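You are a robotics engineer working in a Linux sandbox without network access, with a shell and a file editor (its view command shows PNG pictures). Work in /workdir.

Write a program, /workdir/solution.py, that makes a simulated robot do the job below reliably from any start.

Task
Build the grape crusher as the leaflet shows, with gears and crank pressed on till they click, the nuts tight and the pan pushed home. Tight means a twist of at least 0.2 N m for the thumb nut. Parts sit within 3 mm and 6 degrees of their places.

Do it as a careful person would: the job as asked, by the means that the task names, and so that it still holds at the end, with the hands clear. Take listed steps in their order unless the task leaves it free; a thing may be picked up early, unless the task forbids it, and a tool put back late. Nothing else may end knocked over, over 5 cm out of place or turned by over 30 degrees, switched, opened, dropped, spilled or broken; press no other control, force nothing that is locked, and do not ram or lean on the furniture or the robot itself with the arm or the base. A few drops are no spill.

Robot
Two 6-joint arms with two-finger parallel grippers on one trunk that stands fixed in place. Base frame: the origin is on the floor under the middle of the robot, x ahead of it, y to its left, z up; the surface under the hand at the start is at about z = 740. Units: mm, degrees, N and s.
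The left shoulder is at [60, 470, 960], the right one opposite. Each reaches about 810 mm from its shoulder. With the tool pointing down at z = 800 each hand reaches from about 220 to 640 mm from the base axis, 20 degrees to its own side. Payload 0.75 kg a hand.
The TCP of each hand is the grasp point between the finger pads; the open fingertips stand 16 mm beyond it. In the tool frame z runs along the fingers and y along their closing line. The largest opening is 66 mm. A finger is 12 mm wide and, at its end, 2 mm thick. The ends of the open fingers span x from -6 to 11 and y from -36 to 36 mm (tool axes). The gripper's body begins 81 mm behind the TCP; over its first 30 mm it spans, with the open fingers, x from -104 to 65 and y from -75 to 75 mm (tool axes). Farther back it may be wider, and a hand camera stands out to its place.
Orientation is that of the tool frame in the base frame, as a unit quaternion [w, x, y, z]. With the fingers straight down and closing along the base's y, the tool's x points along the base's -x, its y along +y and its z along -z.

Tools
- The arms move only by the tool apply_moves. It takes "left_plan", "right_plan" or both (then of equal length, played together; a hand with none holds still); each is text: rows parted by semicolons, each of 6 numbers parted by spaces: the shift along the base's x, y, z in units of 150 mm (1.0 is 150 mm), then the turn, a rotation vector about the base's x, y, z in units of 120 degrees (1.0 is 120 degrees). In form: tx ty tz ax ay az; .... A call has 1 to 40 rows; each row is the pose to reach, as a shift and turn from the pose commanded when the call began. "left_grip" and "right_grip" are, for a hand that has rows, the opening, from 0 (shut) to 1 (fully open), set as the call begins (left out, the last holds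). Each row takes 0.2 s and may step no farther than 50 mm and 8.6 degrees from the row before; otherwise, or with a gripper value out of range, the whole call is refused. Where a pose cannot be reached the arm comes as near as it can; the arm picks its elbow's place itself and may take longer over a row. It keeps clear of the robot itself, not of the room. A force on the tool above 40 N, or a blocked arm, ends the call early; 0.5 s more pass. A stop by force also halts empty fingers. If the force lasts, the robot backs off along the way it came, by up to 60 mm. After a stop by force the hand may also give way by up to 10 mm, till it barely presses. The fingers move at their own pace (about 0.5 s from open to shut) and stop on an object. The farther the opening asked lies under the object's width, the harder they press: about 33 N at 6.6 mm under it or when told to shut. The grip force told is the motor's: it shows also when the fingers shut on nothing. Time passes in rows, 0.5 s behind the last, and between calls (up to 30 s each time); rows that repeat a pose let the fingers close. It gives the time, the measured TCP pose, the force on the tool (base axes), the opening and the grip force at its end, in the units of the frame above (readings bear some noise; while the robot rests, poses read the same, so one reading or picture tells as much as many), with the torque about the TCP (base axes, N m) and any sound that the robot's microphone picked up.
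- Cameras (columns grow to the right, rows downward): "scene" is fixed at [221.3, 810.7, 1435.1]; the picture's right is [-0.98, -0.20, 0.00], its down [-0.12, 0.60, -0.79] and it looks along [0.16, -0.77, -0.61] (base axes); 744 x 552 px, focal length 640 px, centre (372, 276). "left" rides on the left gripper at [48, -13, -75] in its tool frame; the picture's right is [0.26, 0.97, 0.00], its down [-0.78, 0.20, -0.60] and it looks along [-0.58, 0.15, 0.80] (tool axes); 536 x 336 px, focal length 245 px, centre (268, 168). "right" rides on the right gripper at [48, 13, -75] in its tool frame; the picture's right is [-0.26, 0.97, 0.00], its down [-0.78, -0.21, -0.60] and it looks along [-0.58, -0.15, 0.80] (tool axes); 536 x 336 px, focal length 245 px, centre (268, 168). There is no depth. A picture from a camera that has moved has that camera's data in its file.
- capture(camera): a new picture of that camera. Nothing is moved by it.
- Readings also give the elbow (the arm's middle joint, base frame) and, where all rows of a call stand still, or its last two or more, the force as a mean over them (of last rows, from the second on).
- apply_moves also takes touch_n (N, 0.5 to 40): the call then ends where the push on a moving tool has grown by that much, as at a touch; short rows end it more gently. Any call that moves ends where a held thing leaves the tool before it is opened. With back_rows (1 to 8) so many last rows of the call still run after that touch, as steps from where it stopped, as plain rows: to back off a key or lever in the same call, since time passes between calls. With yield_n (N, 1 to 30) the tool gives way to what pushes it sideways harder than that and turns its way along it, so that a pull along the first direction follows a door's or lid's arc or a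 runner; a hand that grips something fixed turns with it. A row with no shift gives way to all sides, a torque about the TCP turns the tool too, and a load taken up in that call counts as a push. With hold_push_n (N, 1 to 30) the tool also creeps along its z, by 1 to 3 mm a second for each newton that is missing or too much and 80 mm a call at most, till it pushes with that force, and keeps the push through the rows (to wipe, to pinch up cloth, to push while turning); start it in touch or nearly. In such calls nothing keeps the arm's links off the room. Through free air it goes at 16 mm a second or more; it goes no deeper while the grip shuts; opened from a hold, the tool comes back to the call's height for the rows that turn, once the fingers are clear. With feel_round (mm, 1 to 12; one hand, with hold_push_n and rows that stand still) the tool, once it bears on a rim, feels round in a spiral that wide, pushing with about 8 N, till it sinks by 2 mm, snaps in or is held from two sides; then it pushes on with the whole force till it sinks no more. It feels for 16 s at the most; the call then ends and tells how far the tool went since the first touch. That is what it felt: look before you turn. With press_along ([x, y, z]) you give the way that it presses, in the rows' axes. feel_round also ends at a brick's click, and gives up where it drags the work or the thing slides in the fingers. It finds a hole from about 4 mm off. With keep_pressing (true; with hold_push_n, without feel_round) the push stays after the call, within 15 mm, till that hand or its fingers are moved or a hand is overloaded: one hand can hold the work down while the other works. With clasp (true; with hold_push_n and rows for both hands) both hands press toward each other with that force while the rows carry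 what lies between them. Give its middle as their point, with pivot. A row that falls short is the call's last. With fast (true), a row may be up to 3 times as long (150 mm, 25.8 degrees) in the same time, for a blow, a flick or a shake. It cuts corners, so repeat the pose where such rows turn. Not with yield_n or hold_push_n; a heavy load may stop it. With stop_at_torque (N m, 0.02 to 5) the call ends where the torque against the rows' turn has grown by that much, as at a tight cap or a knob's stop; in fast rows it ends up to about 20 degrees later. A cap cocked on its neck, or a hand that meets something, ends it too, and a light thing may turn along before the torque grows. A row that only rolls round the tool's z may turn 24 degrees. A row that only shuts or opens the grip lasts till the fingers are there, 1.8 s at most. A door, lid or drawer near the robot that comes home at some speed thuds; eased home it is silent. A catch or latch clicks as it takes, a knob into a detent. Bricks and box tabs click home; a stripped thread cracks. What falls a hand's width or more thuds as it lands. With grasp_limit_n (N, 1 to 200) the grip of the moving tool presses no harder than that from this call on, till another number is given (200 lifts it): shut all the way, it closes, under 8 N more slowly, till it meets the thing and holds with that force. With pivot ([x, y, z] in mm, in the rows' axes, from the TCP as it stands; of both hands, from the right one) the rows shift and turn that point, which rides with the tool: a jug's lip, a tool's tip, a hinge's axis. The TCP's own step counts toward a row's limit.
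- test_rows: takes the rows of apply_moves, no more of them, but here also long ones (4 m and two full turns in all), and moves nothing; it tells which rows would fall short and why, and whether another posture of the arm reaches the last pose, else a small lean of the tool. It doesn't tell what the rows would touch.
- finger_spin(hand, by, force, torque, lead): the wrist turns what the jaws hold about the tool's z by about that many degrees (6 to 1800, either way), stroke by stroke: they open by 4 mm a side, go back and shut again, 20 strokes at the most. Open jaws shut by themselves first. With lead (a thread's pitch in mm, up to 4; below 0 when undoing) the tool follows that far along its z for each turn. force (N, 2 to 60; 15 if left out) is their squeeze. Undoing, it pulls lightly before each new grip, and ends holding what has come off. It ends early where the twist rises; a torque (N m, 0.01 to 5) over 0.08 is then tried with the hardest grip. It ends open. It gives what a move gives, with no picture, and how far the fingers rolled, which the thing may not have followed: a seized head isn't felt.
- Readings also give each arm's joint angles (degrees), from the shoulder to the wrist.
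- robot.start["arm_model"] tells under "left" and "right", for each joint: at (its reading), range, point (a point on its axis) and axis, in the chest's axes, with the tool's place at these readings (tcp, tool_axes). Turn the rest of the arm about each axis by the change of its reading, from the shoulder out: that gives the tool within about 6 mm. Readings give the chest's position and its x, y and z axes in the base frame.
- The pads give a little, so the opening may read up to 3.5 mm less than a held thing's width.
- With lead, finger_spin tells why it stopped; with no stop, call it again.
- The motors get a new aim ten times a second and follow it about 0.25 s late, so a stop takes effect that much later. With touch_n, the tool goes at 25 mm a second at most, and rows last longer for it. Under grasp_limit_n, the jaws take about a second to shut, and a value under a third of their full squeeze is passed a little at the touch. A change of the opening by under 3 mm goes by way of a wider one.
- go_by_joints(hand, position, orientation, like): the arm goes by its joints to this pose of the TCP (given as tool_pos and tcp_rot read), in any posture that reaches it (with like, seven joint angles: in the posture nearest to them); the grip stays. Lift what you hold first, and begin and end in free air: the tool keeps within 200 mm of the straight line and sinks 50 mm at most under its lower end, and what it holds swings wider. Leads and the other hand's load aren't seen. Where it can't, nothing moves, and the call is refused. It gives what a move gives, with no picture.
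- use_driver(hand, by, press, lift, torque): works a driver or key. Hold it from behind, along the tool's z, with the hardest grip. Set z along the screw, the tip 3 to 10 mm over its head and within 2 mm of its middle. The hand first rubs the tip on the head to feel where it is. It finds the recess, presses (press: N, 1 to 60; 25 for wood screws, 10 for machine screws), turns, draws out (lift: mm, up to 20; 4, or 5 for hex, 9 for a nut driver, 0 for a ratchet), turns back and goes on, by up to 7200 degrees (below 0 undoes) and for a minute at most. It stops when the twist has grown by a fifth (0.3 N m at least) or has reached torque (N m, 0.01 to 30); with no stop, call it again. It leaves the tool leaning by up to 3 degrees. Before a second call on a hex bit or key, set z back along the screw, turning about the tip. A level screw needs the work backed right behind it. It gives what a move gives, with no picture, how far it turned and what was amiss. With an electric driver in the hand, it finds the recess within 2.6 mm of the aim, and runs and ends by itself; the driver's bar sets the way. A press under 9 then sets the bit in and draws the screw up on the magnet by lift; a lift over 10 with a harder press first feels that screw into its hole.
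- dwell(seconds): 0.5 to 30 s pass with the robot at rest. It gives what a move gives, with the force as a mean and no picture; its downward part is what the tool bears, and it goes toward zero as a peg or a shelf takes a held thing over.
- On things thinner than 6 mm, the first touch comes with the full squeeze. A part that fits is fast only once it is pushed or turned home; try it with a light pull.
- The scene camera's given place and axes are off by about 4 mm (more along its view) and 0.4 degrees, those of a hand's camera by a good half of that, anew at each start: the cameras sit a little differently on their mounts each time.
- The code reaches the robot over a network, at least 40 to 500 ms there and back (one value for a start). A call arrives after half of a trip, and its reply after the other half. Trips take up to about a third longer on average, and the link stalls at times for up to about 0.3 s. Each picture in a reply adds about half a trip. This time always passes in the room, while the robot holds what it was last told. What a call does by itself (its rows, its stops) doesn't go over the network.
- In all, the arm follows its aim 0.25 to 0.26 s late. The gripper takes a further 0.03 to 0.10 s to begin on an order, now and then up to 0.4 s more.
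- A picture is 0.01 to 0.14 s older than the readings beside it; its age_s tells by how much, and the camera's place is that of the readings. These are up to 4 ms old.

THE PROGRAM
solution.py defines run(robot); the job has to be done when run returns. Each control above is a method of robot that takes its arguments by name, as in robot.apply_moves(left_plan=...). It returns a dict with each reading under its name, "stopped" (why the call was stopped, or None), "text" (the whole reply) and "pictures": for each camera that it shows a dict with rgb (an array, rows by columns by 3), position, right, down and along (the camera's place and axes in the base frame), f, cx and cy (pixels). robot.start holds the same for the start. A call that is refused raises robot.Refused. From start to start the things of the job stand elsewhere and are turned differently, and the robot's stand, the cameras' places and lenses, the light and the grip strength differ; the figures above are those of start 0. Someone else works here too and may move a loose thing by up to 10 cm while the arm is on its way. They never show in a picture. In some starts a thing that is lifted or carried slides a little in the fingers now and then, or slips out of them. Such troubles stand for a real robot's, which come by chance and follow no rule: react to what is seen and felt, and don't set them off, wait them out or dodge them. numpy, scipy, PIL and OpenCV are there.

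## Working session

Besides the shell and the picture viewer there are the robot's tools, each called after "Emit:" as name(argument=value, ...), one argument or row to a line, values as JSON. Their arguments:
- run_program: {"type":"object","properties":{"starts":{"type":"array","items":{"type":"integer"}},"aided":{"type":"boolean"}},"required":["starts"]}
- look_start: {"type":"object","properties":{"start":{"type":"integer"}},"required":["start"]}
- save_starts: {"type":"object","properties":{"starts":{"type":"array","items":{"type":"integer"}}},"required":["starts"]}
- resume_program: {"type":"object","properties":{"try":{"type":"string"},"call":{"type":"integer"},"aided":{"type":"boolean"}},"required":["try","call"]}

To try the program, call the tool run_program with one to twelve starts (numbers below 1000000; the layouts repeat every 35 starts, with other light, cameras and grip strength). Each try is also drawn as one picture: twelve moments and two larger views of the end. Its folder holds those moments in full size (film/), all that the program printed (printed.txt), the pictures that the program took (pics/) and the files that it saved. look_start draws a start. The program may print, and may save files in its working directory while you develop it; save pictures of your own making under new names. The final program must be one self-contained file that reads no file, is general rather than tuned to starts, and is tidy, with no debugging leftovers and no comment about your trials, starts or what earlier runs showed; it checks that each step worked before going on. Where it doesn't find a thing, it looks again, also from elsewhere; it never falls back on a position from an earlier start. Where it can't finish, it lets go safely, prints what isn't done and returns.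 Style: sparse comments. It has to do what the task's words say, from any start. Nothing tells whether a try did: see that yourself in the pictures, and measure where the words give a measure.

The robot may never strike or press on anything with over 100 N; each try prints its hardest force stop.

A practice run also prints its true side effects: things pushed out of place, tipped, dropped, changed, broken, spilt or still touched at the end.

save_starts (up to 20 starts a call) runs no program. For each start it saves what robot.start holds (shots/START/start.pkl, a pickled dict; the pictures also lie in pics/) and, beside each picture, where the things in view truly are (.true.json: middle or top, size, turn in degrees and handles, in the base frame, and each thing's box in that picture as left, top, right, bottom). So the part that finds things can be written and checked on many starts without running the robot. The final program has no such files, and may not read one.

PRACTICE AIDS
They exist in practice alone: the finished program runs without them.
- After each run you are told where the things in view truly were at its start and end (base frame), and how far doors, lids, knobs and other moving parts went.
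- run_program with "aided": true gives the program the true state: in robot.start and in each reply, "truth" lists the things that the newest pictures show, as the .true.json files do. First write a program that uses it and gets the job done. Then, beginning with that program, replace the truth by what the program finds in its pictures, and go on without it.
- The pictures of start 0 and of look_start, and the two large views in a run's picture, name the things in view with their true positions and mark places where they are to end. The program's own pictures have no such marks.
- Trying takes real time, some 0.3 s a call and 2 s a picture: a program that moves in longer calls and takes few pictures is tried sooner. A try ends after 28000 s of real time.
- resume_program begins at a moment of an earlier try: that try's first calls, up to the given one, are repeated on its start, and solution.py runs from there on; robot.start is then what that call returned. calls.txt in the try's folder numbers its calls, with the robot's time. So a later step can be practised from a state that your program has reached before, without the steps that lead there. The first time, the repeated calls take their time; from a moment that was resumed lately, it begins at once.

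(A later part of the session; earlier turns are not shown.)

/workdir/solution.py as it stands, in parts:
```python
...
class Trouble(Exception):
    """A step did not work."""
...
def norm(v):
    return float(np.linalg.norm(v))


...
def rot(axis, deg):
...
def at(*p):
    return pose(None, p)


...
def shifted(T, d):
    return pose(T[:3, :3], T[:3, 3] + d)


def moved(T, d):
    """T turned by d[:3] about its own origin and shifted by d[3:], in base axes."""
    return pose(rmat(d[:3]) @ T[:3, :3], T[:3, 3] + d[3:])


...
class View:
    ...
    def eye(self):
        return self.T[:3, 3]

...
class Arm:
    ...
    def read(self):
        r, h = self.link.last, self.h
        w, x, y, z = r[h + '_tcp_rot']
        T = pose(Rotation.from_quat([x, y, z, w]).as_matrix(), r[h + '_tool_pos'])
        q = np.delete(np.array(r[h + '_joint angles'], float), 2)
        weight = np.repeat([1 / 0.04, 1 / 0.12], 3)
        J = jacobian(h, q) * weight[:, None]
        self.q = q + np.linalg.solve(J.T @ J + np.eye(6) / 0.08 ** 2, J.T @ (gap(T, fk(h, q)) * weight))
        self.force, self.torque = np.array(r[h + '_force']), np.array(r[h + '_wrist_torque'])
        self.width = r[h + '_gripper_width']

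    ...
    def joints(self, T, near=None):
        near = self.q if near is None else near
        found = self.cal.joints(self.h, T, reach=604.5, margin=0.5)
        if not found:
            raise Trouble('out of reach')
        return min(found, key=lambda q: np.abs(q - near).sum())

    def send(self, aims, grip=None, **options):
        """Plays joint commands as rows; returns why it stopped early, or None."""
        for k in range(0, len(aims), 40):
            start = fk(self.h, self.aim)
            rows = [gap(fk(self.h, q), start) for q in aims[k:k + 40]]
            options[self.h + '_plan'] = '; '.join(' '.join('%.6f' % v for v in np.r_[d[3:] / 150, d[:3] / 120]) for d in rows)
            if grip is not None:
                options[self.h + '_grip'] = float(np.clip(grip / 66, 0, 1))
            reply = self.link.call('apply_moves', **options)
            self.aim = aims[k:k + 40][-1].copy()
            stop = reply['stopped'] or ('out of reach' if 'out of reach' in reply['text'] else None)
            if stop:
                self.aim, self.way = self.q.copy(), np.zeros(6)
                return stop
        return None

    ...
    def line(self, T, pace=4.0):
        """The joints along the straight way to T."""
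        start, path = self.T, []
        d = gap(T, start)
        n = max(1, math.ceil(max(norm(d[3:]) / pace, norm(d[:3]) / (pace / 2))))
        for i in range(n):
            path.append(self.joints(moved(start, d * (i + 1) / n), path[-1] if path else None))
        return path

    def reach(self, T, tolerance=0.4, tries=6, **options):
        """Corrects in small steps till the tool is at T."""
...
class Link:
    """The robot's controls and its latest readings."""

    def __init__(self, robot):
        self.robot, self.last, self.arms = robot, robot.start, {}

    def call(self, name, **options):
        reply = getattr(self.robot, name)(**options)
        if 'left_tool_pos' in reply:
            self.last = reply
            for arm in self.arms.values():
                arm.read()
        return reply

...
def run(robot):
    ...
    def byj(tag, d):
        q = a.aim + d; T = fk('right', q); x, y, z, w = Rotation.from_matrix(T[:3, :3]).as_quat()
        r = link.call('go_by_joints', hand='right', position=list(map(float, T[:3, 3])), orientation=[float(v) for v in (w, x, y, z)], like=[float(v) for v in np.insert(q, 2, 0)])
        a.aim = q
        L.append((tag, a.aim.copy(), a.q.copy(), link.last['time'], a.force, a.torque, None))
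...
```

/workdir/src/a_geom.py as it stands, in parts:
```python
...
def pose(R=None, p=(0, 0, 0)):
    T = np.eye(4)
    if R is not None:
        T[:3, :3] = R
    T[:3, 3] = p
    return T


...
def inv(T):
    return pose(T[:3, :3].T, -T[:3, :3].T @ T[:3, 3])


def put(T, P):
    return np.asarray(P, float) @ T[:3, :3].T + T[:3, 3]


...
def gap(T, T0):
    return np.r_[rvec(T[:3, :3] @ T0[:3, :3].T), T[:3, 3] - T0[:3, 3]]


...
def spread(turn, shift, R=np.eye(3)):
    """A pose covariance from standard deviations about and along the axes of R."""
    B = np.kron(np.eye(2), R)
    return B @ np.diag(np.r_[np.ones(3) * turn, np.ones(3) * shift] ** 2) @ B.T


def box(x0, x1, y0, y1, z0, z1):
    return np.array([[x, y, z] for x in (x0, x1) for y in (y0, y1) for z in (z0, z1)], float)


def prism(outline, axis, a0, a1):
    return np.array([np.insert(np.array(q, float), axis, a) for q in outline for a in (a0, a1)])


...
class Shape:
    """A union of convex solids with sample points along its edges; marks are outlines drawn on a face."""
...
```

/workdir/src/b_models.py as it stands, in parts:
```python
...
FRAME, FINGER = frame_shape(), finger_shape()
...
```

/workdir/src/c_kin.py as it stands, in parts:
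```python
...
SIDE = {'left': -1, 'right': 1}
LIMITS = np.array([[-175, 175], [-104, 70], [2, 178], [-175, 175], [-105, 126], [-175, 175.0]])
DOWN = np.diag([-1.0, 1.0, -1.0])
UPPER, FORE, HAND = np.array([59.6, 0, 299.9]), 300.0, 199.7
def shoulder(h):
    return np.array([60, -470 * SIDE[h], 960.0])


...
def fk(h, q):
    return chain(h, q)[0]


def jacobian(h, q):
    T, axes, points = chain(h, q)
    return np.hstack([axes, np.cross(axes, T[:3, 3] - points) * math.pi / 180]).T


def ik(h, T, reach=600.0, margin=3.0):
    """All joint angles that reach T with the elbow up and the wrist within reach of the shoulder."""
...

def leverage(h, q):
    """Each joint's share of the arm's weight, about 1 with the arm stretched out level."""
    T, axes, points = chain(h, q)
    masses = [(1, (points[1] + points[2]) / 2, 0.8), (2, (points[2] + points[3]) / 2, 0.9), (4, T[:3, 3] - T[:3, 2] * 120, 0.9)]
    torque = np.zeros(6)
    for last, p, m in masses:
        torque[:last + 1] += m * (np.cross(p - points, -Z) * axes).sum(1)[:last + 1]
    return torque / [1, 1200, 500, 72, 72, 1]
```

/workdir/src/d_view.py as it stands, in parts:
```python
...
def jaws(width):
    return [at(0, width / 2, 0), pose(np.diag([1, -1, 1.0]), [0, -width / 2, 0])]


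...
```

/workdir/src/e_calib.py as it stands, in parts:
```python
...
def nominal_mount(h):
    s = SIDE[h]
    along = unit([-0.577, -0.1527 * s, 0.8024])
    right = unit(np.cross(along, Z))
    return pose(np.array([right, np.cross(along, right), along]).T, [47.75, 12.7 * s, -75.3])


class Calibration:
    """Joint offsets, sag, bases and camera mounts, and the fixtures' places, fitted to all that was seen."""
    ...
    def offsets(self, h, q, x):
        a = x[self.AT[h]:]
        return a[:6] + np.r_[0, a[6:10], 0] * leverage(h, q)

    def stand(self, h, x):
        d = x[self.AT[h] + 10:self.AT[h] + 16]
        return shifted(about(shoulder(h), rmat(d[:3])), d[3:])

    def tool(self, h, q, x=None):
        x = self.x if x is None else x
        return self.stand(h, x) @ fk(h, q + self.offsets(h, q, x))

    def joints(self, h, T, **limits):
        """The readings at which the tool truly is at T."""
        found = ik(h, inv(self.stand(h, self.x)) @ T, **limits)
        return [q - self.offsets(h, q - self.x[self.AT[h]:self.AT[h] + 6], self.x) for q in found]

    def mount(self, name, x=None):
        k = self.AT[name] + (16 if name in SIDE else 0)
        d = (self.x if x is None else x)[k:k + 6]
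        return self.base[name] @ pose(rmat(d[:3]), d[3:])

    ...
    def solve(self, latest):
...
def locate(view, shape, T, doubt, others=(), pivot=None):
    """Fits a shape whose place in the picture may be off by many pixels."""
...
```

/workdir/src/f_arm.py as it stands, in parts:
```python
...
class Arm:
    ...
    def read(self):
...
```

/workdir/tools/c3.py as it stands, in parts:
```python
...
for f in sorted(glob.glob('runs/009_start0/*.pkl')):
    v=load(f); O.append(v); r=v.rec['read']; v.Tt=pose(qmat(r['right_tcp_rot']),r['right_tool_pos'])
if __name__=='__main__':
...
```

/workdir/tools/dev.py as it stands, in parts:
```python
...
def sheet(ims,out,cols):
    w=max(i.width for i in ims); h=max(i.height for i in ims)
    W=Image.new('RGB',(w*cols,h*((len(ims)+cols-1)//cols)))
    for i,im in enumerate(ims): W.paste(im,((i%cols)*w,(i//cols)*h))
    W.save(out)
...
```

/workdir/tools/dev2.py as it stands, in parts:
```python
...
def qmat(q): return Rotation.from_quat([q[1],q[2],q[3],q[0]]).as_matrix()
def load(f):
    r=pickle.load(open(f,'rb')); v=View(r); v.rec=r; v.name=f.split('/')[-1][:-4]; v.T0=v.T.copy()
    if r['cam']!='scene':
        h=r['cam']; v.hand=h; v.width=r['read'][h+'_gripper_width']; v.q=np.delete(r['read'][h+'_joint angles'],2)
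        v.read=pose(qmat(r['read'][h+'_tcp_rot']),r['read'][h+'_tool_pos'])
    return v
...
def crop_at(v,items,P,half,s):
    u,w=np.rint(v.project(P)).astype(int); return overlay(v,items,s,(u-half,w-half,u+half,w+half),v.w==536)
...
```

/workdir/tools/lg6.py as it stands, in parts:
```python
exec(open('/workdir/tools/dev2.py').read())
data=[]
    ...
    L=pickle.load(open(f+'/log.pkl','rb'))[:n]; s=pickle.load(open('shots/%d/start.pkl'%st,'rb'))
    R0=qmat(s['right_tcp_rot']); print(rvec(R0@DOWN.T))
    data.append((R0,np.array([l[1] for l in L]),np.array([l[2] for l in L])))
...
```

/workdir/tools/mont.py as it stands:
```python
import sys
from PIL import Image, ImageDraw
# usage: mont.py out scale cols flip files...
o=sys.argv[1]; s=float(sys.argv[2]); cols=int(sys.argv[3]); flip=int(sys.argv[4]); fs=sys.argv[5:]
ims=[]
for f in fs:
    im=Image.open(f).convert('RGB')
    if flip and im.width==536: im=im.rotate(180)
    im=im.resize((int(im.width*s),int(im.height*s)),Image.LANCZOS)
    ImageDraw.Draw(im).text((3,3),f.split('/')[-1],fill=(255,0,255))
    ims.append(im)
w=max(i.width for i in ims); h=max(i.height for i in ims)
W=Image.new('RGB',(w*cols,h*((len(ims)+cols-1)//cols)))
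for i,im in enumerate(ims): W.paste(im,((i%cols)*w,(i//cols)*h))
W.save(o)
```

View /workdir/v/a.png

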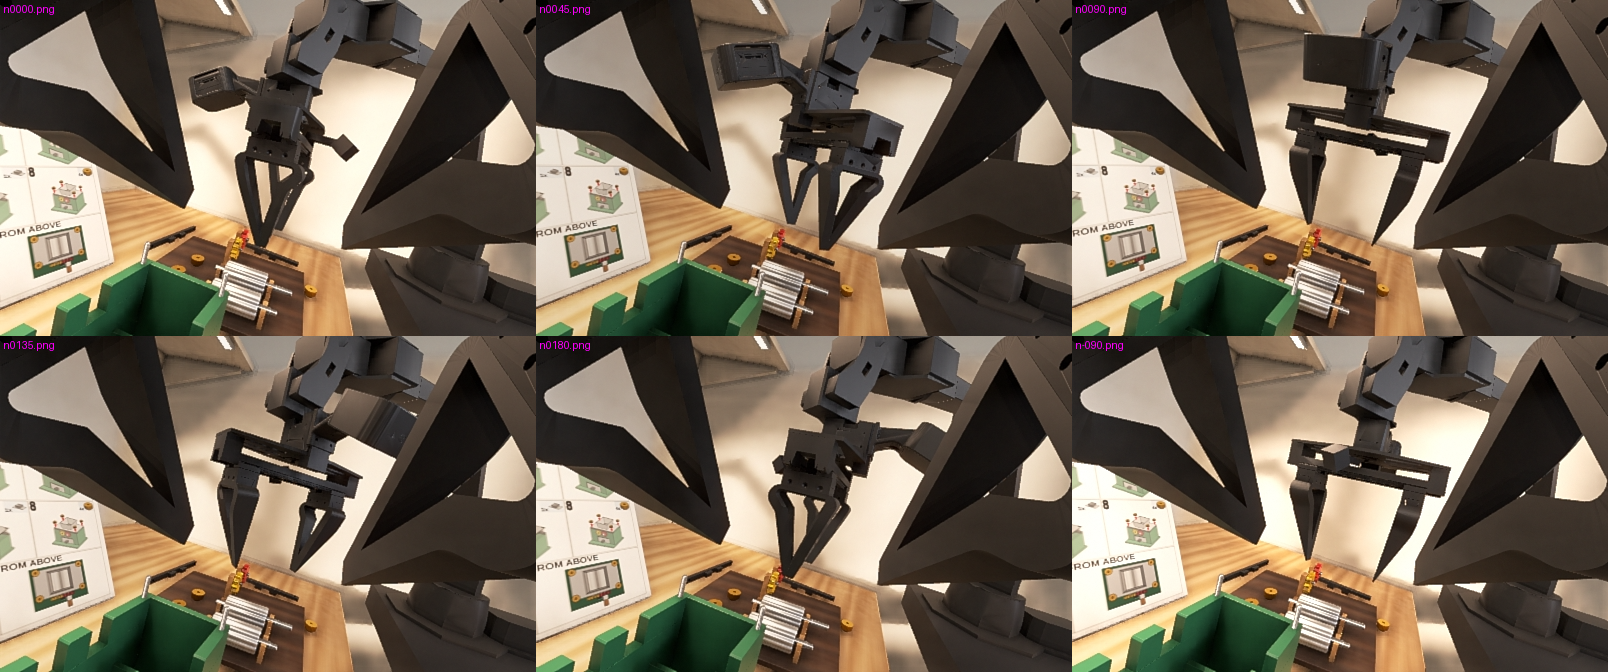

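```bash
cd /workdir && python3 tools/mont.py v/a.png 0.62 3 0 shots/{2,6,11,15,20,28,13,31,33}/pics/000_scene.png
```

```text
(no output)
```

View /workdir/v/a.png

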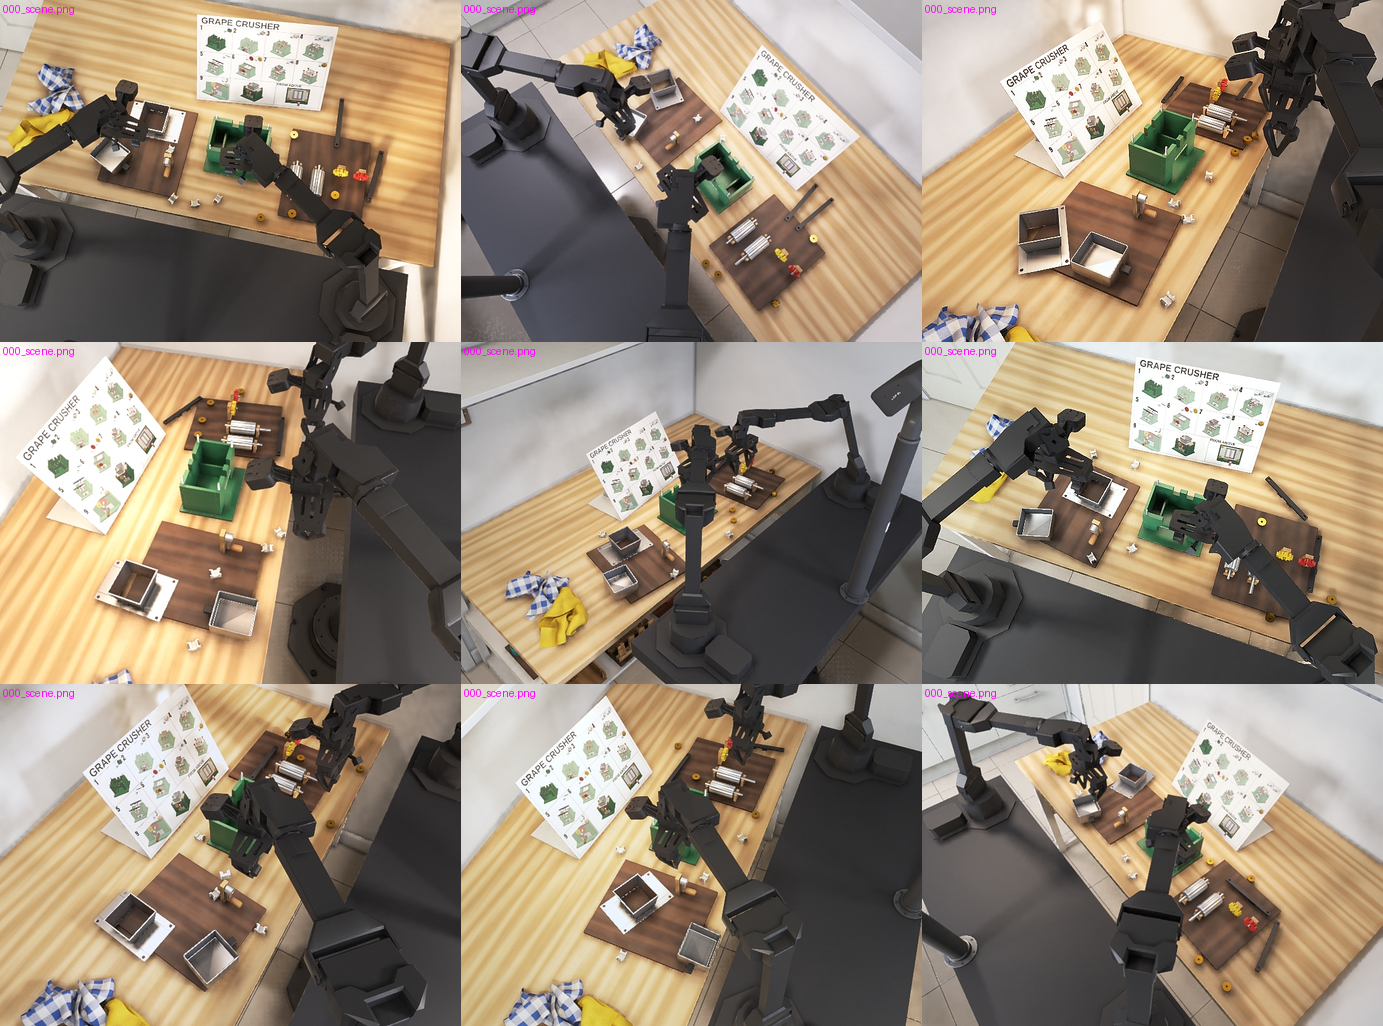

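```bash
cd /workdir && cat > tools/g1.py <<'EOF'
exec(open('/workdir/tools/dev2.py').read())
def body(h):
    s=SIDE[h]
    housing=prism([(-104,-88),(-62,-106),(-74,-132),(-116,-114)],1,-22,22)
    stalk=prism([(-62,-106),(-74,-132),(-20,-150),(-20,-125)],1,-15,15)
    cube=put(nominal_mount(h),box(-9,9,-9,9,-19,-1))
    return [box(-18,18,-75,75,-98,-73),box(-24,24,-26,26,-165,-98),housing,stalk,cube]
B=Shape(body('right'),3)
ims=[]
for k in ('n0000','n0045','n0090','n0180','n-090','n0135'):
    v=load('runs/009_start0/%s.pkl'%k); r=v.rec['read']
    T=pose(qmat(r['right_tcp_rot']),r['right_tool_pos'])
    S=Shape([put(L,s) for L in jaws(r['right_gripper_width']) for s in FINGER.solids[:1]]+body('right')[:1],3)
    if k=='n0000': f=locate(v,S,T,spread(3,14)); C=f.T@inv(T)
    f=locate(v,S,C@T,spread(2,5)); print(k,f.support,gap(f.T,T))
    ims.append(crop_at(v,[(B,f.T),(S,f.T)],put(f.T,[-10,0,-80]),110,2))
sheet(ims,'v/a.png',3)
EOF
python3 tools/g1.py
```

```text
n0000 0.6158803336697081 [ 4.15 -2.38 -0.44 -8.39  9.68 -6.9 ]
n0045 0.6725909535381991 [  3.93  -0.65  -5.87 -12.82  -0.26  -8.62]
n0090 0.7744853231419085 [  4.57  -1.29  -5.1  -12.98   0.25  -8.16]
n0180 0.6800346534547713 [ 3.3  -1.53 -0.48 -8.03 -0.68 -7.27]
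n-090 0.7644249381751261 [  3.68  -1.4   -4.08 -12.52  -2.22  -8.91]
n0135 0.7882153066344532 [  4.76  -1.73  -7.2  -12.92   0.78  -8.6 ]
```

View /workdir/v/a.png

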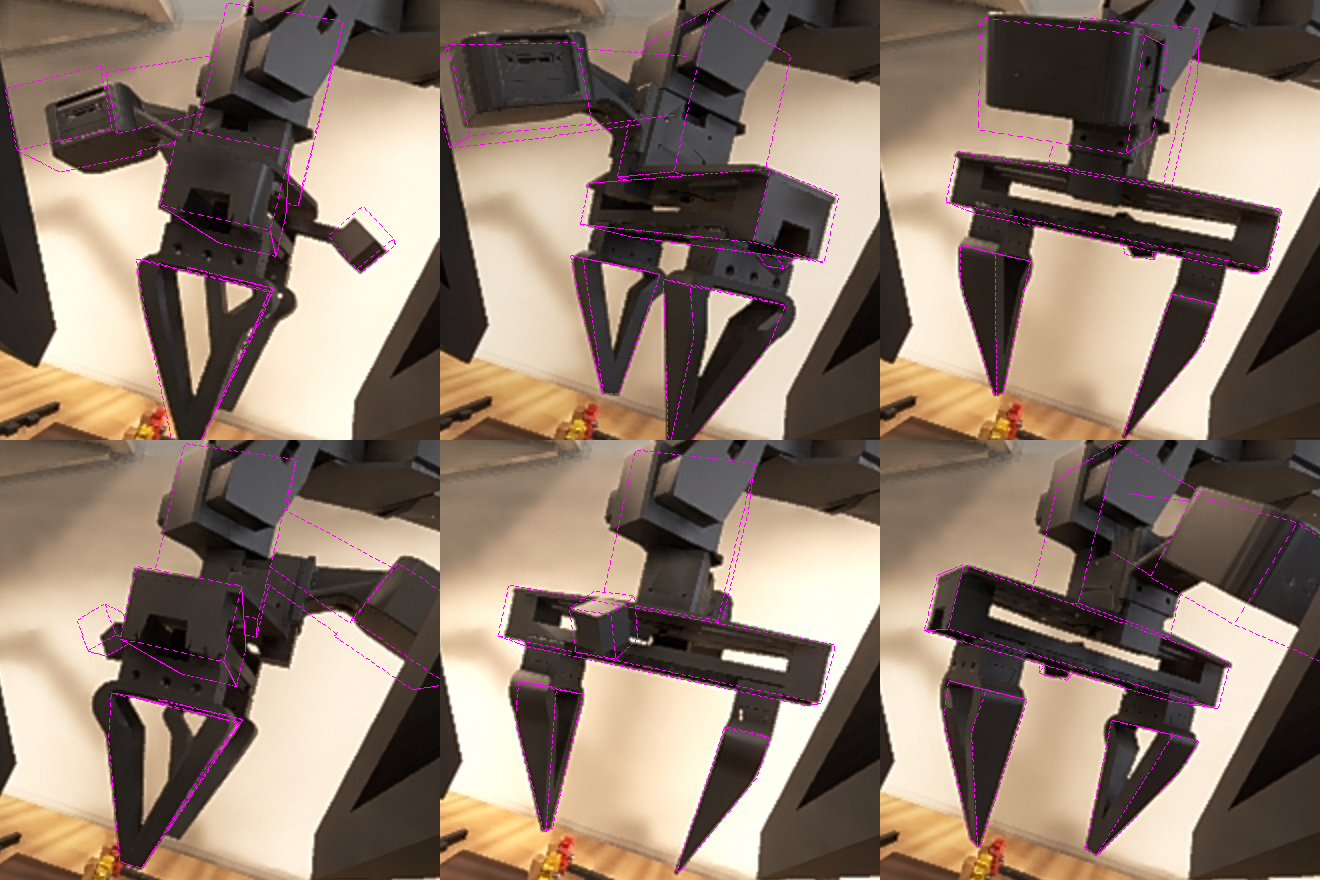

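```bash
cd /workdir && python3 - <<'EOF'
s=open('src/c_kin.py').read()
i=s.index('def ik('); j=s.index('def leverage')
s=s[:i]+'''def ik(h, T):
    """The joint angles for the poses T with the elbow up and the wrist unflipped; NaN where they are out of reach."""
    s, R = SIDE[h], T[..., :3, :3]
    x, y, z = np.moveaxis(T[..., :3, 3] - R[..., 2] * HAND - shoulder(h), -1, 0)
    upper, kink = norm(UPPER), math.atan2(UPPER[0], UPPER[2])
    d = np.sqrt(x * x + y * y + z * z)
    d = np.where((d > 130) & (d < upper + FORE - 0.3), d, np.nan)
    q0 = np.arctan2(y, x)
    q1 = np.arctan2(np.hypot(x, y), z) - np.arccos((upper ** 2 + d * d - FORE ** 2) / (2 * upper * d)) - kink
    q2 = math.pi + kink - np.arccos((upper ** 2 + FORE ** 2 - d * d) / (2 * upper * FORE))
    c0, s0, c, n = (f(a)[..., None] for a in (q0, q1 + q2) for f in (np.cos, np.sin))
    out, side = c0 * R[..., 0, :] + s0 * R[..., 1, :], c0 * R[..., 1, :] - s0 * R[..., 0, :]
    up, along = c * out - n * R[..., 2, :], n * out + c * R[..., 2, :]
    q3, q4, q5 = np.arctan2(side[..., 2], up[..., 2]), np.arccos(np.clip(along[..., 2], -1, 1)), np.arctan2(along[..., 1], -along[..., 0])
    return np.degrees(np.stack([s * q0, q1, q2, s * q3, q4, s * q5], -1))


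def strain(q):
    """How awkward a posture is: 0 well inside the joints' working range, infinite outside it."""
    room = np.minimum(q - RANGE[0], RANGE[1] - q)
    cost = (np.maximum(1 - room / [20, 15, 25, 60, 20, 25], 0) ** 2).sum(-1)
    return np.where((room > 0).all(-1), cost, np.inf)


'''+s[j:]
s=s.replace("LIMITS = np.array([[-175, 175], [-104, 70], [2, 178], [-175, 175], [-105, 126], [-175, 175.0]])","RANGE = np.array([[-100, -90, 24, -145, 10, -168], [110, 67, 168, 145, 119, 168.0]])")
open('src/c_kin.py','w').write(s)
s=open('src/e_calib.py').read()
i=s.index('    def joints('); j=s.index('    def mount(')
s=s[:i]+'''    def roughly(self, h, T):
        return ik(h, inv(self.stand(h, self.x)) @ T) - self.x[self.AT[h]:self.AT[h] + 6]

    def joints(self, h, T):
        """The readings at which the tool truly is at T."""
        q = ik(h, inv(self.stand(h, self.x)) @ T)
        if not np.isfinite(q).all():
            raise Trouble('a pose is out of reach')
        return q - self.offsets(h, q - self.offsets(h, q, self.x), self.x)

'''+s[j:]
open('src/e_calib.py','w').write(s)
EOF
cat > src/f_arm.py <<'EOF'


# ---------------------------------------------------------------- moving an arm

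class Link:
    """The robot's controls and its latest readings."""

    def __init__(self, robot):
        self.robot, self.last, self.arms, self.sounds = robot, robot.start, {}, ''

    def call(self, name, **options):
        reply = getattr(self.robot, name)(**options)
        if 'left_tool_pos' in reply:
            self.last = reply
            for arm in self.arms.values():
                arm.read()
        return reply


class Arm:
    """One arm. Each joint rests within a band of friction round its command; the bands are learnt as it moves."""

    def __init__(self, link, h, cal):
        self.link, self.h, self.cal = link, h, cal
        self.held = None
        self.read()
        self.aim, self.opening = self.q.copy(), 66.0
        self.lags = np.tile([0.0, 0.0, 1.0], (6, 1))
        self.vague = np.tile(np.diag([0.3, 0.9, 0.2]) ** 2, (6, 1, 1))

    def read(self):
        r, h = self.link.last, self.h
        w, x, y, z = r[h + '_tcp_rot']
        T = pose(Rotation.from_quat([x, y, z, w]).as_matrix(), r[h + '_tool_pos'])
        q = np.delete(np.array(r[h + '_joint angles'], float), 2)
        weight = np.repeat([1 / 0.04, 1 / 0.12], 3)
        J = jacobian(h, q) * weight[:, None]
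        self.q = q + np.linalg.solve(J.T @ J + np.eye(6) / 0.08 ** 2, J.T @ (gap(T, fk(h, q)) * weight))
        self.force, self.torque = np.array(r[h + '_force']), np.array(r[h + '_wrist_torque'])
        self.width = r[h + '_gripper_width']

    @property
    def T(self):
        return self.cal.tool(self.h, self.q)

    def joints(self, T):
        return self.cal.joints(self.h, T)

    def terms(self, q, way):
        lever = leverage(self.h, q)
        band = np.array([0.33, 0.25 + 0.6 * abs(lever[1]), 0.3, 0.12, 0.12, 0.12])
        return np.c_[np.ones(6), lever, -band * way]

    def band(self, q):
        """The middle and the half width of the band, as reading minus command."""
        parts = self.terms(q, -1) * self.lags
        return parts[:, 0] + parts[:, 1], np.maximum(parts[:, 2], 0.02)

    def unsure(self, by):
        self.vague[:, 0, 0] += np.square(by)

    def set_posture(self, q):
        """Goes to these joint commands, whatever the wrist's posture is now."""
        T = fk(self.h, q)
        x, y, z, w = Rotation.from_matrix(T[:3, :3]).as_quat().tolist()
        self.link.call('go_by_joints', hand=self.h, position=T[:3, 3].tolist(), orientation=[w, x, y, z], like=np.insert(q, 2, 0).tolist())
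        self.aim = q.copy()

    def send(self, aims, grip=None, free=True, **options):
        """Plays joint commands as rows; returns why it stopped early, or None."""
        before = self.q
        if grip is not None:
            options[self.h + '_grip'], self.opening = float(np.clip(grip / 66, 0, 1)), grip
        for k in range(0, len(aims), 40):
            start = fk(self.h, self.aim)
            rows = np.array([gap(fk(self.h, q), start) for q in aims[k:k + 40]])
            options[self.h + '_plan'] = '; '.join(' '.join('%.6f' % v for v in np.r_[d[3:] / 150, d[:3] / 120]) for d in rows)
            reply = self.link.call('apply_moves', **options)
            self.aim = aims[k:k + 40][-1].copy()
            self.unsure(0.05 + 0.002 * min(norm(rows[-1, 3:]), 100) + (norm(rows[-1, :3]) > 1e-4) * np.array([1, 1, 1.5, 2.5, 2.5, 2.5]) / 10)
            stop = reply['stopped'] or ('out of reach' if 'out of reach' in reply['text'] else None)
            if stop:
                self.aim = self.q.copy()
                self.unsure(0.8)
                return stop
        if free:
            self.learn(before, aims)
        return None

    def learn(self, before, aims):
        """Corrects the bands by where the joints came to rest."""
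        middle, half = self.band(self.q)
        q, way, last = before, np.zeros(6), aims[-1]
        for aim in aims:
            new = np.clip(q, aim + middle - half, aim + middle + half)
            dragged = np.abs(new - q) > 0.01
            q, way, last = new, np.where(dragged, np.sign(new - q), way), np.where(dragged, aim, last)
        went = self.q - before
        way = np.where((way == 0) & (np.abs(went) > 0.04), np.sign(went), way)
        lag = self.q - last - 0.05 * way * (np.abs(went) < 0.04) * (np.abs(q - before) > 0.04)
        for j, f in enumerate(self.terms(self.q, way)):
            if way[j]:
                gain = self.vague[j] @ f / (f @ self.vague[j] @ f + 0.09 ** 2)
                self.lags[j] += gain * (lag[j] - f @ self.lags[j])
                self.vague[j] -= np.outer(gain, f @ self.vague[j])

    def rows(self, marks, step):
        """Cuts a path through joint commands into rows of at most step mm."""
        out, last = [], self.aim
        for q in marks:
            size = np.abs(q - last).max()
            probe = [fk(self.h, last + (q - last) * t) for t in np.linspace(0, 1, 2 + int(size / 15))]
            gaps = np.array([gap(a, b) for a, b in zip(probe[1:], probe)]) * (len(probe) - 1)
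            turn, shift = np.linalg.norm(gaps.reshape(-1, 2, 3), axis=2).max(0)
            n = max(1, math.ceil(max(shift / step, turn / 8, size / 14)))
            out += [last + (q - last) * (i + 1) / n for i in range(n)]
            last = q
        return out

    def follow(self, path, step=45.0, **options):
        """Moves the joints through the path, each command leading its joint across the band."""
        last, marks = self.q, []
        for n, q in enumerate(path):
            way, size = np.clip((q - last) / 0.05, -1, 1), np.abs(q - last).max()
            shares = ([0.4 / size] if n == 0 and size > 1 else []) + [1 - d / size for d in (2.5, 0.6) if n == len(path) - 1 and size > 2 * d]
            for share in shares + [1]:
                middle, half = self.band(last + (q - last) * share)
                marks.append(last + (q - last) * share - middle + half * way)
            last = q
        return self.send(self.rows(marks, step), **options)

    def line(self, T, pace=10.0, start=None):
        """The joints along the straight way to T."""
        start = self.T if start is None else start
        d = gap(T, start)
        n = max(1, math.ceil(max(norm(d[3:]) / pace, norm(d[:3]) / (pace / 2))))
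        path = [self.joints(moved(start, d * i / n)) for i in range(n + 1)]
        if np.abs(np.diff(path, axis=0)).max() > 60:
            raise Trouble('the wrist would have to flip')
        return path[1:]

    def shift(self, to, point=(0, 0, 0), pace=3.0, **options):
        """Brings a point of the tool straight to a place by rows without a turn, which the arm follows best."""
        start = put(self.T, point)
        n = max(1, math.ceil(norm(to - start) / pace))
        q, command, aims = self.q, fk(self.h, self.aim), []
        for i in range(n):
            target, tried = start + (to - start) * (i + 1) / n, []
            middle, half = self.band(q)
            error = self.cal.tool(self.h, q) @ inv(fk(self.h, q))
            for _ in range(30):
                aim = ik(self.h, command)
                if not np.isfinite(aim).all():
                    break
                new = np.clip(q, aim + middle - half, aim + middle + half)
                miss = target - put(error @ fk(self.h, new), point)
                tried.append((norm(miss), aim, new, command))
                if norm(miss) < 0.03:
                    break
                command = shifted(command, miss * max(0.8, min(0.4 / norm(miss), 1.0)))
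            if not tried:
                raise Trouble('a pose is out of reach')
            _, aim, q, command = min(tried, key=lambda t: t[0])
            aims.append(aim)
        return self.send(self.rows(aims, 45), **options)

    def settle(self, T, point=(0, 0, 0), within=0.4, along=Z, tries=7):
        """Corrects in small steps till a point of the tool is where the pose T has it, less exactly along one way."""
        for n in range(tries):
            miss, turn = put(T, point) - put(self.T, point), norm(gap(T, self.T)[:3])
            if norm(miss - 0.6 * along * (miss @ along)) < within and (turn < 1.3 or n > 2):
                return True
            if self.follow([self.joints(T)]) if turn > 1.3 and n <= 2 else self.shift(put(T, point), point):
                return False
        return False

    def grip(self, width, rows=1, **options):
        return self.send([self.aim] * rows, grip=width, free=False, **options)
EOF
cat > src/t1.py <<'EOF'

import pickle
def toolR(az, tilt, roll):
    return rot([math.sin(math.radians(az)), -math.cos(math.radians(az)), 0], tilt) @ rot(Z, roll) @ DOWN
def run(robot):
    link = Link(robot); cal = Calibration(np.eye(4)); L = []
    link.arms = {h: Arm(link, h, cal) for h in SIDE}
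    a = link.arms['right']; rng = np.random.default_rng(1)
    link.arms['left'].follow([link.arms['left'].joints(pose(DOWN, [330, 450, 1050]))])
    a.set_posture(a.q)
    s0 = a.send
    def send(aims, **k):
        r = s0(aims, **k); L.append((tag, gap(a.T, T), a.q.copy(), a.aim.copy(), a.lags.copy(), link.last['time'], a.force, r)); return r
    a.send = send
    for p, R in (([520, -130, 990.], toolR(40, 30, 0)), ([330, -330, 940.], DOWN), ([600, -30, 980.], toolR(40, 45, 20)), ([450, -200, 980.], toolR(0, 20, 80))):
        T = pose(R, p); tag = 'go'; a.follow([a.joints(T)])
        T = shifted(T, -Z * 25); tag = 'line'; a.follow(a.line(T, 6))
        tag = 'settle'; a.settle(T)
        for k in range(2):
            T = shifted(T, rng.normal(0, 1.0, 3) * [1, 1, 0]); tag = 'fix%d' % k; a.settle(T)
        for k in range(4):
            T = shifted(T, -Z * 5); tag = 'down'; a.shift(T[:3, 3])
        T = shifted(T, Z * 8); tag = 'up'; a.shift(T[:3, 3])
        T = shifted(T, -Z * 3); tag = 'settle'; a.settle(T)
        for k in range(2):
            T = shifted(T, X * 5); tag = 'fwd'; a.shift(T[:3, 3])
        T = shifted(T, Z * 30); tag = 'line'; a.follow(a.line(T, 10))
    pickle.dump(L, open('log.pkl', 'wb'))
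EOF
cat > tools/lg.py <<'EOF'
import pickle,sys,numpy as np
np.set_printoptions(precision=1,suppress=True,linewidth=200,floatmode='fixed',sign=' ')
for f in sys.argv[1:]:
    L=pickle.load(open(f,'rb')); last=None
    for tag,e,q,aim,lags,tm,F,r in L:
        if tag!=last: print('\n%-6s'%tag,end='')
        last=tag; print(e[3:],'%.1f'%np.linalg.norm(e[:3]),r or '',end='')
    print('\n',np.array2string(lags.T,precision=2),tm)
EOF
cat src/[a-k]_*.py src/t1.py > solution.py; python3 - <<'EOF'
exec(open('/workdir/tools/dev2.py').read())
q=np.array([37,27,81,5,47,36.]); print(ik('right',fk('right',q)),ik('left',fk('left',q)),leverage('right',q),strain(q), ik('right',np.array([fk('right',q),at(2000,0,0)])))
EOF
```

```text
[37. 27. 81.  5. 47. 36.] [37. 27. 81.  5. 47. 36.] [ 0.    0.69  0.83 -0.06  0.42  0.  ] 0.0 [[37.   27.   81.    5.   47.   36.  ]
 [13.62   nan   nan   nan   nan   nan]]
```

Emit:
run_program(
  starts=[0,2],
)

```text
start 0: the program ran to its end; ended at 133 s after 116 calls; force stops 0; side effects: none; picture: runs/014_start0/film.png
truly, at the start (base frame, mm): mash pan middle [348.0, 315.0, 773.0], turned 81.0 degrees; bearing block middle [623.0, 59.0, 748.0], turned 89.0 degrees; bearing block middle [349.0, -38.0, 748.0], turned 29.0 degrees; bearing block middle [442.0, 83.0, 748.0], turned -59.0 degrees; bearing block middle [472.0, 389.0, 748.0], turned -45.0 degrees; short shaft roller middle [434.0, -255.0, 776.0], turned -86.0 degrees; long shaft roller middle [428.0, -326.0, 776.0], turned -86.0 degrees; clamp bar middle [443.0, -521.0, 749.0], turned 176.0 degrees; clamp bar middle [664.0, -437.0, 747.0], turned -94.0 degrees; hopper middle [601.0, 258.0, 775.0], turned -15.0 degrees; gear middle [490.0, -388.0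, 795.0], turned -86.0 degrees; gear middle [494.0, -452.0, 795.0], turned -86.0 degrees; crank middle [366.0, 153.0, 798.0], turned -90.0 degrees; thumb nut middle [304.0, -232.0, 748.0], turned -22.0 degrees; thumb nut middle [560.0, -285.0, 759.0], turned -61.0 degrees; thumb nut middle [315.0, -414.0, 748.0], turned 32.0 degrees
truly, at the end (base frame, mm): mash pan middle [348.0, 315.0, 773.0], turned 81.0 degrees; bearing block middle [623.0, 59.0, 748.0], turned 89.0 degrees; bearing block middle [349.0, -38.0, 748.0], turned 29.0 degrees; bearing block middle [442.0, 83.0, 748.0], turned -59.0 degrees; bearing block middle [472.0, 389.0, 748.0], turned -45.0 degrees; short shaft roller middle [434.0, -255.0, 776.0], turned -86.0 degrees; clamp bar middle [664.0, -437.0, 747.0], turned -94.0 degrees; hopper middle [601.0, 258.0, 775.0], turned -15.0 degrees; crank middle [366.0, 153.0, 798.0], turned -90.0 degrees; thumb nut middle [304.0, -232.0, 748.0], turned -22.0 degrees; crusher frame middle [465.0, -50.0, 811.0], turned -90.0 degrees; roller board middle [475.0, -351.0, 775.0], turned -86.0 degrees; cocktail napkin middle [405.0, 598.0, 755.0], its own corners [[382.0, 620.0, 744.0], [371.0, 720.0, 741.0], [394.0, 536.0, 773.0], [487.0, 552.0, 740.0]], 32% lying open; grape crusher leaflet middle [793.0, -65.0, 873.0], turned -95.0 degrees; hopper board middle [440.0, 242.0, 787.0], turned -90.0 degrees; checked tea towel middle [567.0, 599.0, 759.0], its own corners [[654.0, 565.0, 750.0], [580.0, 641.0, 741.0], [474.0, 682.0, 741.0], [584.0, 534.0, 782.0]], 20% lying open

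start 2: the program ran to its end; ended at 99 s after 97 calls; force stops 0; side effects: none; picture: runs/014_start2/film.png
truly, at the start (base frame, mm): mash pan middle [364.0, 336.0, 773.0], turned -26.0 degrees; bearing block middle [429.0, 167.0, 759.0], turned 164.0 degrees; bearing block middle [303.0, -18.0, 748.0], turned -22.0 degrees; bearing block middle [274.0, 121.0, 757.0], turned -37.0 degrees; bearing block middle [274.0, 51.0, 748.0], turned 111.0 degrees; short shaft roller middle [404.0, -244.0, 776.0], turned -90.0 degrees; long shaft roller middle [394.0, -314.0, 776.0], turned -90.0 degrees; clamp bar middle [638.0, -359.0, 750.0], turned -179.0 degrees; clamp bar middle [477.0, -497.0, 749.0], turned 173.0 degrees; hopper middle [518.0, 241.0, 776.0], turned -91.0 degrees; gear middle [452.0, -380.0, 795.0], turned -90.0 degrees; gear middle [452.0, -444.0, 795.0], turned -90.0 degrees; crank middle [357.0, 156.0, 798.0], turned -91.0 degrees; thumb nut middle [561.0, -218.0, 759.0], turned 95.0 degrees; thumb nut middle [300.0, -255.0, 759.0], turned -29.0 degrees; thumb nut middle [271.0, -162.0, 748.0], turned 140.0 degrees
truly, at the end (base frame, mm): mash pan middle [364.0, 336.0, 773.0], turned -26.0 degrees; bearing block middle [429.0, 167.0, 759.0], turned 164.0 degrees; bearing block middle [303.0, -18.0, 748.0], turned -22.0 degrees; bearing block middle [274.0, 121.0, 757.0], turned -37.0 degrees; bearing block middle [274.0, 51.0, 748.0], turned 111.0 degrees; short shaft roller middle [404.0, -244.0, 776.0], turned -90.0 degrees; long shaft roller middle [394.0, -314.0, 776.0], turned -90.0 degrees; clamp bar middle [638.0, -359.0, 750.0], turned -179.0 degrees; clamp bar middle [477.0, -497.0, 749.0], turned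 173.0 degrees; hopper middle [518.0, 241.0, 776.0], turned -91.0 degrees; gear middle [452.0, -380.0, 795.0], turned -90.0 degrees; gear middle [452.0, -444.0, 795.0], turned -90.0 degrees; crank middle [357.0, 156.0, 798.0], turned -91.0 degrees; thumb nut middle [561.0, -218.0, 759.0], turned 95.0 degrees; thumb nut middle [300.0, -255.0, 759.0], turned -29.0 degrees; thumb nut middle [271.0, -162.0, 748.0], turned 140.0 degrees
```

```bash
cd /workdir && python3 tools/lg.py runs/014_start*/log.pkl
```

```text
go    [ -2.6  -1.7 -15.6] 2.2 
line  [ 1.4  0.9  0.9] 0.3 
settle[ 0.7  0.2 -0.8] 0.1 [-0.1 -0.2 -0.6] 0.1 
fix0  [-0.2 -0.9 -0.1] 0.3 [ 0.6 -0.5  0.5] 0.6 [-0.8 -0.1 -1.5] 0.5 [-0.9  0.8 -1.2] 0.6 [ 0.7 -0.5  0.6] 0.7 [-0.4  0.3 -0.8] 0.7 [-0.5  0.0 -1.0] 0.6 
fix1  [-1.0  0.2 -1.7] 0.3 [ 0.0 -2.0 -1.5] 0.2 [-0.9  0.8 -1.0] 0.5 [-0.0 -0.5 -1.0] 0.6 [-0.1 -0.5 -0.8] 0.4 [ 0.2  0.6  0.9] 0.5 [ 0.1  0.7  0.7] 0.8 
down  [ 0.3  0.3  0.5] 1.2 [ 0.0 -0.1  0.7] 1.6 [ 0.8 -0.4 -7.0] 1.7 [ 0.1  0.8 -1.5] 1.2 
up    [-0.3  0.1 -3.7] 0.5 
settle[-0.1 -0.1 -0.3] 0.5 
fwd   [-0.1 -0.6 -0.8] 1.0 [ 0.5  0.7  0.8] 1.1 
line  [ 1.2  0.3 -7.1] 0.5 
go    [-0.3 -1.7  1.9] 0.3 
line  [-0.3 -0.2  3.1] 0.3 
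settle[-0.1  0.9  0.2] 0.3 [ 0.4 -0.7 -0.0] 0.4 [-1.0  0.2 -0.2] 0.3 [-1.5 -0.2 -0.4] 0.6 [-1.5 -0.2 -0.6] 0.6 [-0.7 -0.9 -0.5] 0.7 [-0.3 -1.0 -0.6] 0.5 
fix0  [-0.3 -0.5 -0.7] 0.5 [ 0.6  0.2 -0.2] 0.5 [-0.1  0.2  0.1] 0.7 
fix1  [ 0.1  0.8 -0.1] 0.8 [ 1.0  0.3 -0.1] 0.6 [-0.2 -0.4 -1.4] 0.7 [-0.0  1.1  0.7] 0.8 [ 0.2 -0.0 -0.8] 0.7 
down  [-0.3 -0.7  0.4] 0.4 [ 0.3  0.1  1.8] 0.3 [ 0.1  1.2  0.6] 0.4 [ 0.4 -0.1  0.1] 0.3 
up    [ 0.6 -0.0 -0.6] 1.2 
settle[-0.3 -0.5 -0.7] 0.8 [-0.5 -0.5 -0.8] 0.8 [-0.5 -0.3 -0.6] 0.7 [ 0.3  0.4  0.1] 0.7 [ 0.4  0.6  0.1] 0.6 [ 0.4  0.1  0.1] 0.8 [-0.1 -0.1 -0.2] 0.8 
fwd   [-0.5 -0.7  1.4] 0.7 [ 0.2  0.3  1.0] 0.6 
line  [-0.5 -0.2 -0.7] 0.3 
go    [-1.9  4.5  4.7] 0.6 
line  [-0.2 -2.2 -0.3] 0.4 
settle[-1.8  2.2  0.4] 0.7 [-0.2  0.5  0.5] 0.4 [-1.0 -0.5 -3.2] 0.7 [ 0.4 -0.5  0.4] 0.5 [ 0.1 -0.1  0.3] 0.8 
fix0  [ 0.5  0.8  1.7] 0.8 [ 1.1 -1.3  0.2] 0.7 [-0.3 -0.7 -1.5] 1.1 [-0.4  0.7 -0.9] 0.9 [ 0.2 -1.2 -1.0] 1.0 [-0.7 -0.3 -1.2] 1.2 [-0.8  0.6 -0.5] 0.8 
fix1  [-1.0  0.2 -0.5] 0.8 [ 0.5 -0.8  1.0] 0.7 [ 1.4 -0.4  1.0] 1.0 [-0.2  0.5 -0.3] 1.2 [-1.5  0.8 -0.8] 1.3 [ 0.0  0.4  0.6] 1.0 [ 0.3 -1.0 -1.4] 1.1 
down  [ 0.7  0.8  3.6] 0.8 [ 1.9 -0.0  4.8] 0.4 [-0.3 -0.1 -0.2] 0.7 [-0.4  0.1 -4.0] 0.8 
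up    [ 1.9 -0.3  0.1] 1.0 
settle[-1.9  0.9 -6.1] 1.4 [-0.3 -1.1 -9.1] 0.7 [-0.6  1.0  0.5] 1.0 [-0.2  0.6 -0.8] 0.7 [ 0.1  0.1 -0.2] 0.6 
fwd   [ 0.4 -2.2  4.7] 0.3 [-0.3 -0.0  3.6] 0.5 
line  [-0.7  1.6 -3.3] 0.3 
go    [-0.0 -1.4  0.9] 0.4 
line  [ 0.2  1.5  3.7] 0.6 
settle[ 0.0  0.1  0.5] 0.6 
fix0  [-0.4  0.7 -0.6] 0.5 [ 0.1 -0.4 -0.6] 0.5 [ 0.7 -0.5 -0.6] 0.2 [-0.0 -0.1 -0.2] 0.3 
fix1  [ 0.5 -0.0  0.9] 0.2 [ 0.6  0.1  1.0] 0.1 [ 0.0 -0.3 -0.8] 0.2 [ 0.0 -0.2 -0.4] 0.2 
down  [-0.2 -0.2 -0.8] 0.5 [-0.4 -0.2  0.7] 0.6 [ 0.0  0.0 -0.9] 0.8 [ 0.6 -0.0 -0.6] 0.8 
up    [-0.6 -0.4 -0.4] 0.8 
settle[-0.2  0.5  0.4] 0.5 [-0.3  0.2  0.1] 0.5 
fwd   [-0.9 -0.3  1.3] 0.3 [ 1.0 -0.0 -0.2] 0.4 
line  [ 0.6  0.0 -3.8] 0.6 
 [[-0.02  0.39  0.45  0.01  0.03 -0.16]
 [ 0.00  1.45  0.03  0.17  0.46  0.00]
 [ 1.04  0.76  1.29  0.78  0.90  2.10]] 132.7

go    [ -0.8  -1.8 -17.6] 2.4 
line  [ 0.1  0.9 -0.6] 0.2 
settle[-0.4  0.1 -0.2] 0.8 [ 0.1  0.2  0.1] 0.8 
fix0  [ 0.3 -0.7 -0.5] 0.8 [-0.2 -0.1 -0.5] 0.9 
fix1  [-0.7  0.4 -0.6] 0.7 [-1.0  0.6 -0.5] 0.9 [ 0.6 -0.6 -0.4] 0.9 [ 0.1 -0.8 -0.3] 0.6 [ 0.2  0.2  0.2] 0.8 
down  [-0.1 -0.3 -0.3] 1.0 [ 0.6  0.1  2.4] 1.6 [-0.6  0.8  2.6] 1.9 [ 0.7 -2.1 -0.3] 1.8 
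up    [-0.1 -1.1 -1.7] 0.9 
settle[ 0.9  0.2  2.0] 1.4 [-1.2 -0.2 -0.0] 0.3 [-0.7 -0.4 -2.1] 0.6 [ 0.4 -0.0 -0.8] 0.6 [ 0.5  0.9  1.7] 0.4 [ 0.4  0.5  1.2] 0.6 [ 0.4  0.2  0.2] 0.6 
fwd   [-0.0  0.2 -1.6] 0.5 [-0.5 -0.2  0.2] 0.5 
line  [-1.1 -0.8 -2.7] 0.2 
go    [ 1.1  3.1  4.4] 0.5 
line  [ 1.5 -2.0  0.6] 0.2 
settle[-0.2 -0.1 -0.7] 0.1 
fix0  [-1.0 -0.5 -1.2] 1.0 [ 0.2  0.7  0.3] 0.9 [ 0.7 -0.0  0.4] 0.9 [ 0.9 -0.4  0.4] 0.9 [ 0.5  0.1  0.4] 0.9 [ 0.2  0.5  0.4] 1.0 [ 0.0  0.5  0.3] 0.9 
fix1  [ 0.4  0.1  0.3] 0.8 [-0.0 -0.1 -0.1] 0.8 
down  [-0.8 -0.5 -0.5] 0.3 [-0.4 -0.1  0.6] 0.3 [ 0.0 -0.0 -0.1] 0.3 [ 0.7  0.3 -0.2] 0.3 
up    [-1.0 -0.4 -1.1] 1.8 
settle[-0.1 -0.3 -0.3] 0.2 
fwd   [ 0.1 -1.5  0.2] 0.4 [-0.6  0.5 -0.6] 0.4 
line  [-0.2  0.5  0.3] 0.4 
go    [-3.6  2.3 -1.1] 0.6 
line  [ 1.8 -2.6  2.1] 0.1 
settle[ 0.7 -0.5 -1.8] 0.3 [ 1.0 -0.2 -1.8] 0.6 [ 0.1 -0.5 -0.9] 1.1 [ 0.1 -0.3  0.5] 1.1 
fix0  [-0.6  1.0  0.5] 1.2 [-0.3  1.3  0.5] 1.0 [ 0.0  0.4 -1.5] 1.0 [-0.7 -0.0 -2.0] 1.3 [-0.3 -0.0 -0.5] 1.3 [ 0.0  0.1  0.4] 1.1 
fix1  [ 0.1  0.2  1.0] 0.9 [-0.1 -0.0 -1.2] 1.0 [-0.2 -0.4 -1.0] 1.1 [ 0.1 -0.3  0.4] 1.0 
down  [ 0.5  1.2  3.9] 0.5 [ 0.1 -0.2 -1.6] 0.4 [-0.5 -0.1 -1.1] 0.4 [ 0.0 -0.4  2.4] 0.2 
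up    [ 0.3  0.0  2.3] 0.5 
settle[ 0.4  0.9  3.4] 0.4 [ 1.7 -0.2  3.2] 0.2 [-0.5 -0.1 -1.5] 0.4 [-1.4  0.2 -0.6] 0.6 [ 0.3 -1.6  0.0] 0.5 [ 0.7 -1.7  0.8] 0.6 [ 0.0  0.5 -0.1] 0.5 
fwd   [-1.1 -0.5  0.8] 0.3 [-1.1  0.7  0.7] 0.4 
line  [-0.8  0.8 -5.5] 0.8 
go    [-0.2  2.1  1.5] 0.5 
line  [ 1.5 -0.1  1.3] 0.4 
settle[-0.3  0.0 -0.4] 0.6 
fix0  [-0.1 -0.3  0.6] 0.9 
fix1  [ 0.6 -0.0  0.2] 0.8 [ 0.4  0.3 -0.0] 0.8 [-0.9 -0.7 -1.6] 1.0 [-0.1 -0.0 -0.2] 0.8 
down  [ 1.1  0.2  1.2] 0.4 [ 0.3 -0.6  1.3] 0.8 [ 0.2 -0.4  0.0] 0.8 [-1.0  0.2 -0.7] 0.8 
up    [-1.0  0.6 -0.2] 1.0 
settle[ 0.1  0.2  0.0] 0.5 
fwd   [-0.9  0.1 -0.6] 0.5 [ 1.2  0.4 -1.1] 0.5 
line  [-0.8 -0.3 -3.4] 0.5 
 [[-0.06  0.34  0.54  0.04 -0.07 -0.02]
 [ 0.00  1.42  0.26  0.16  0.17  0.00]
 [ 1.05  0.71  1.41  0.97  1.09  2.07]] 99.2
```

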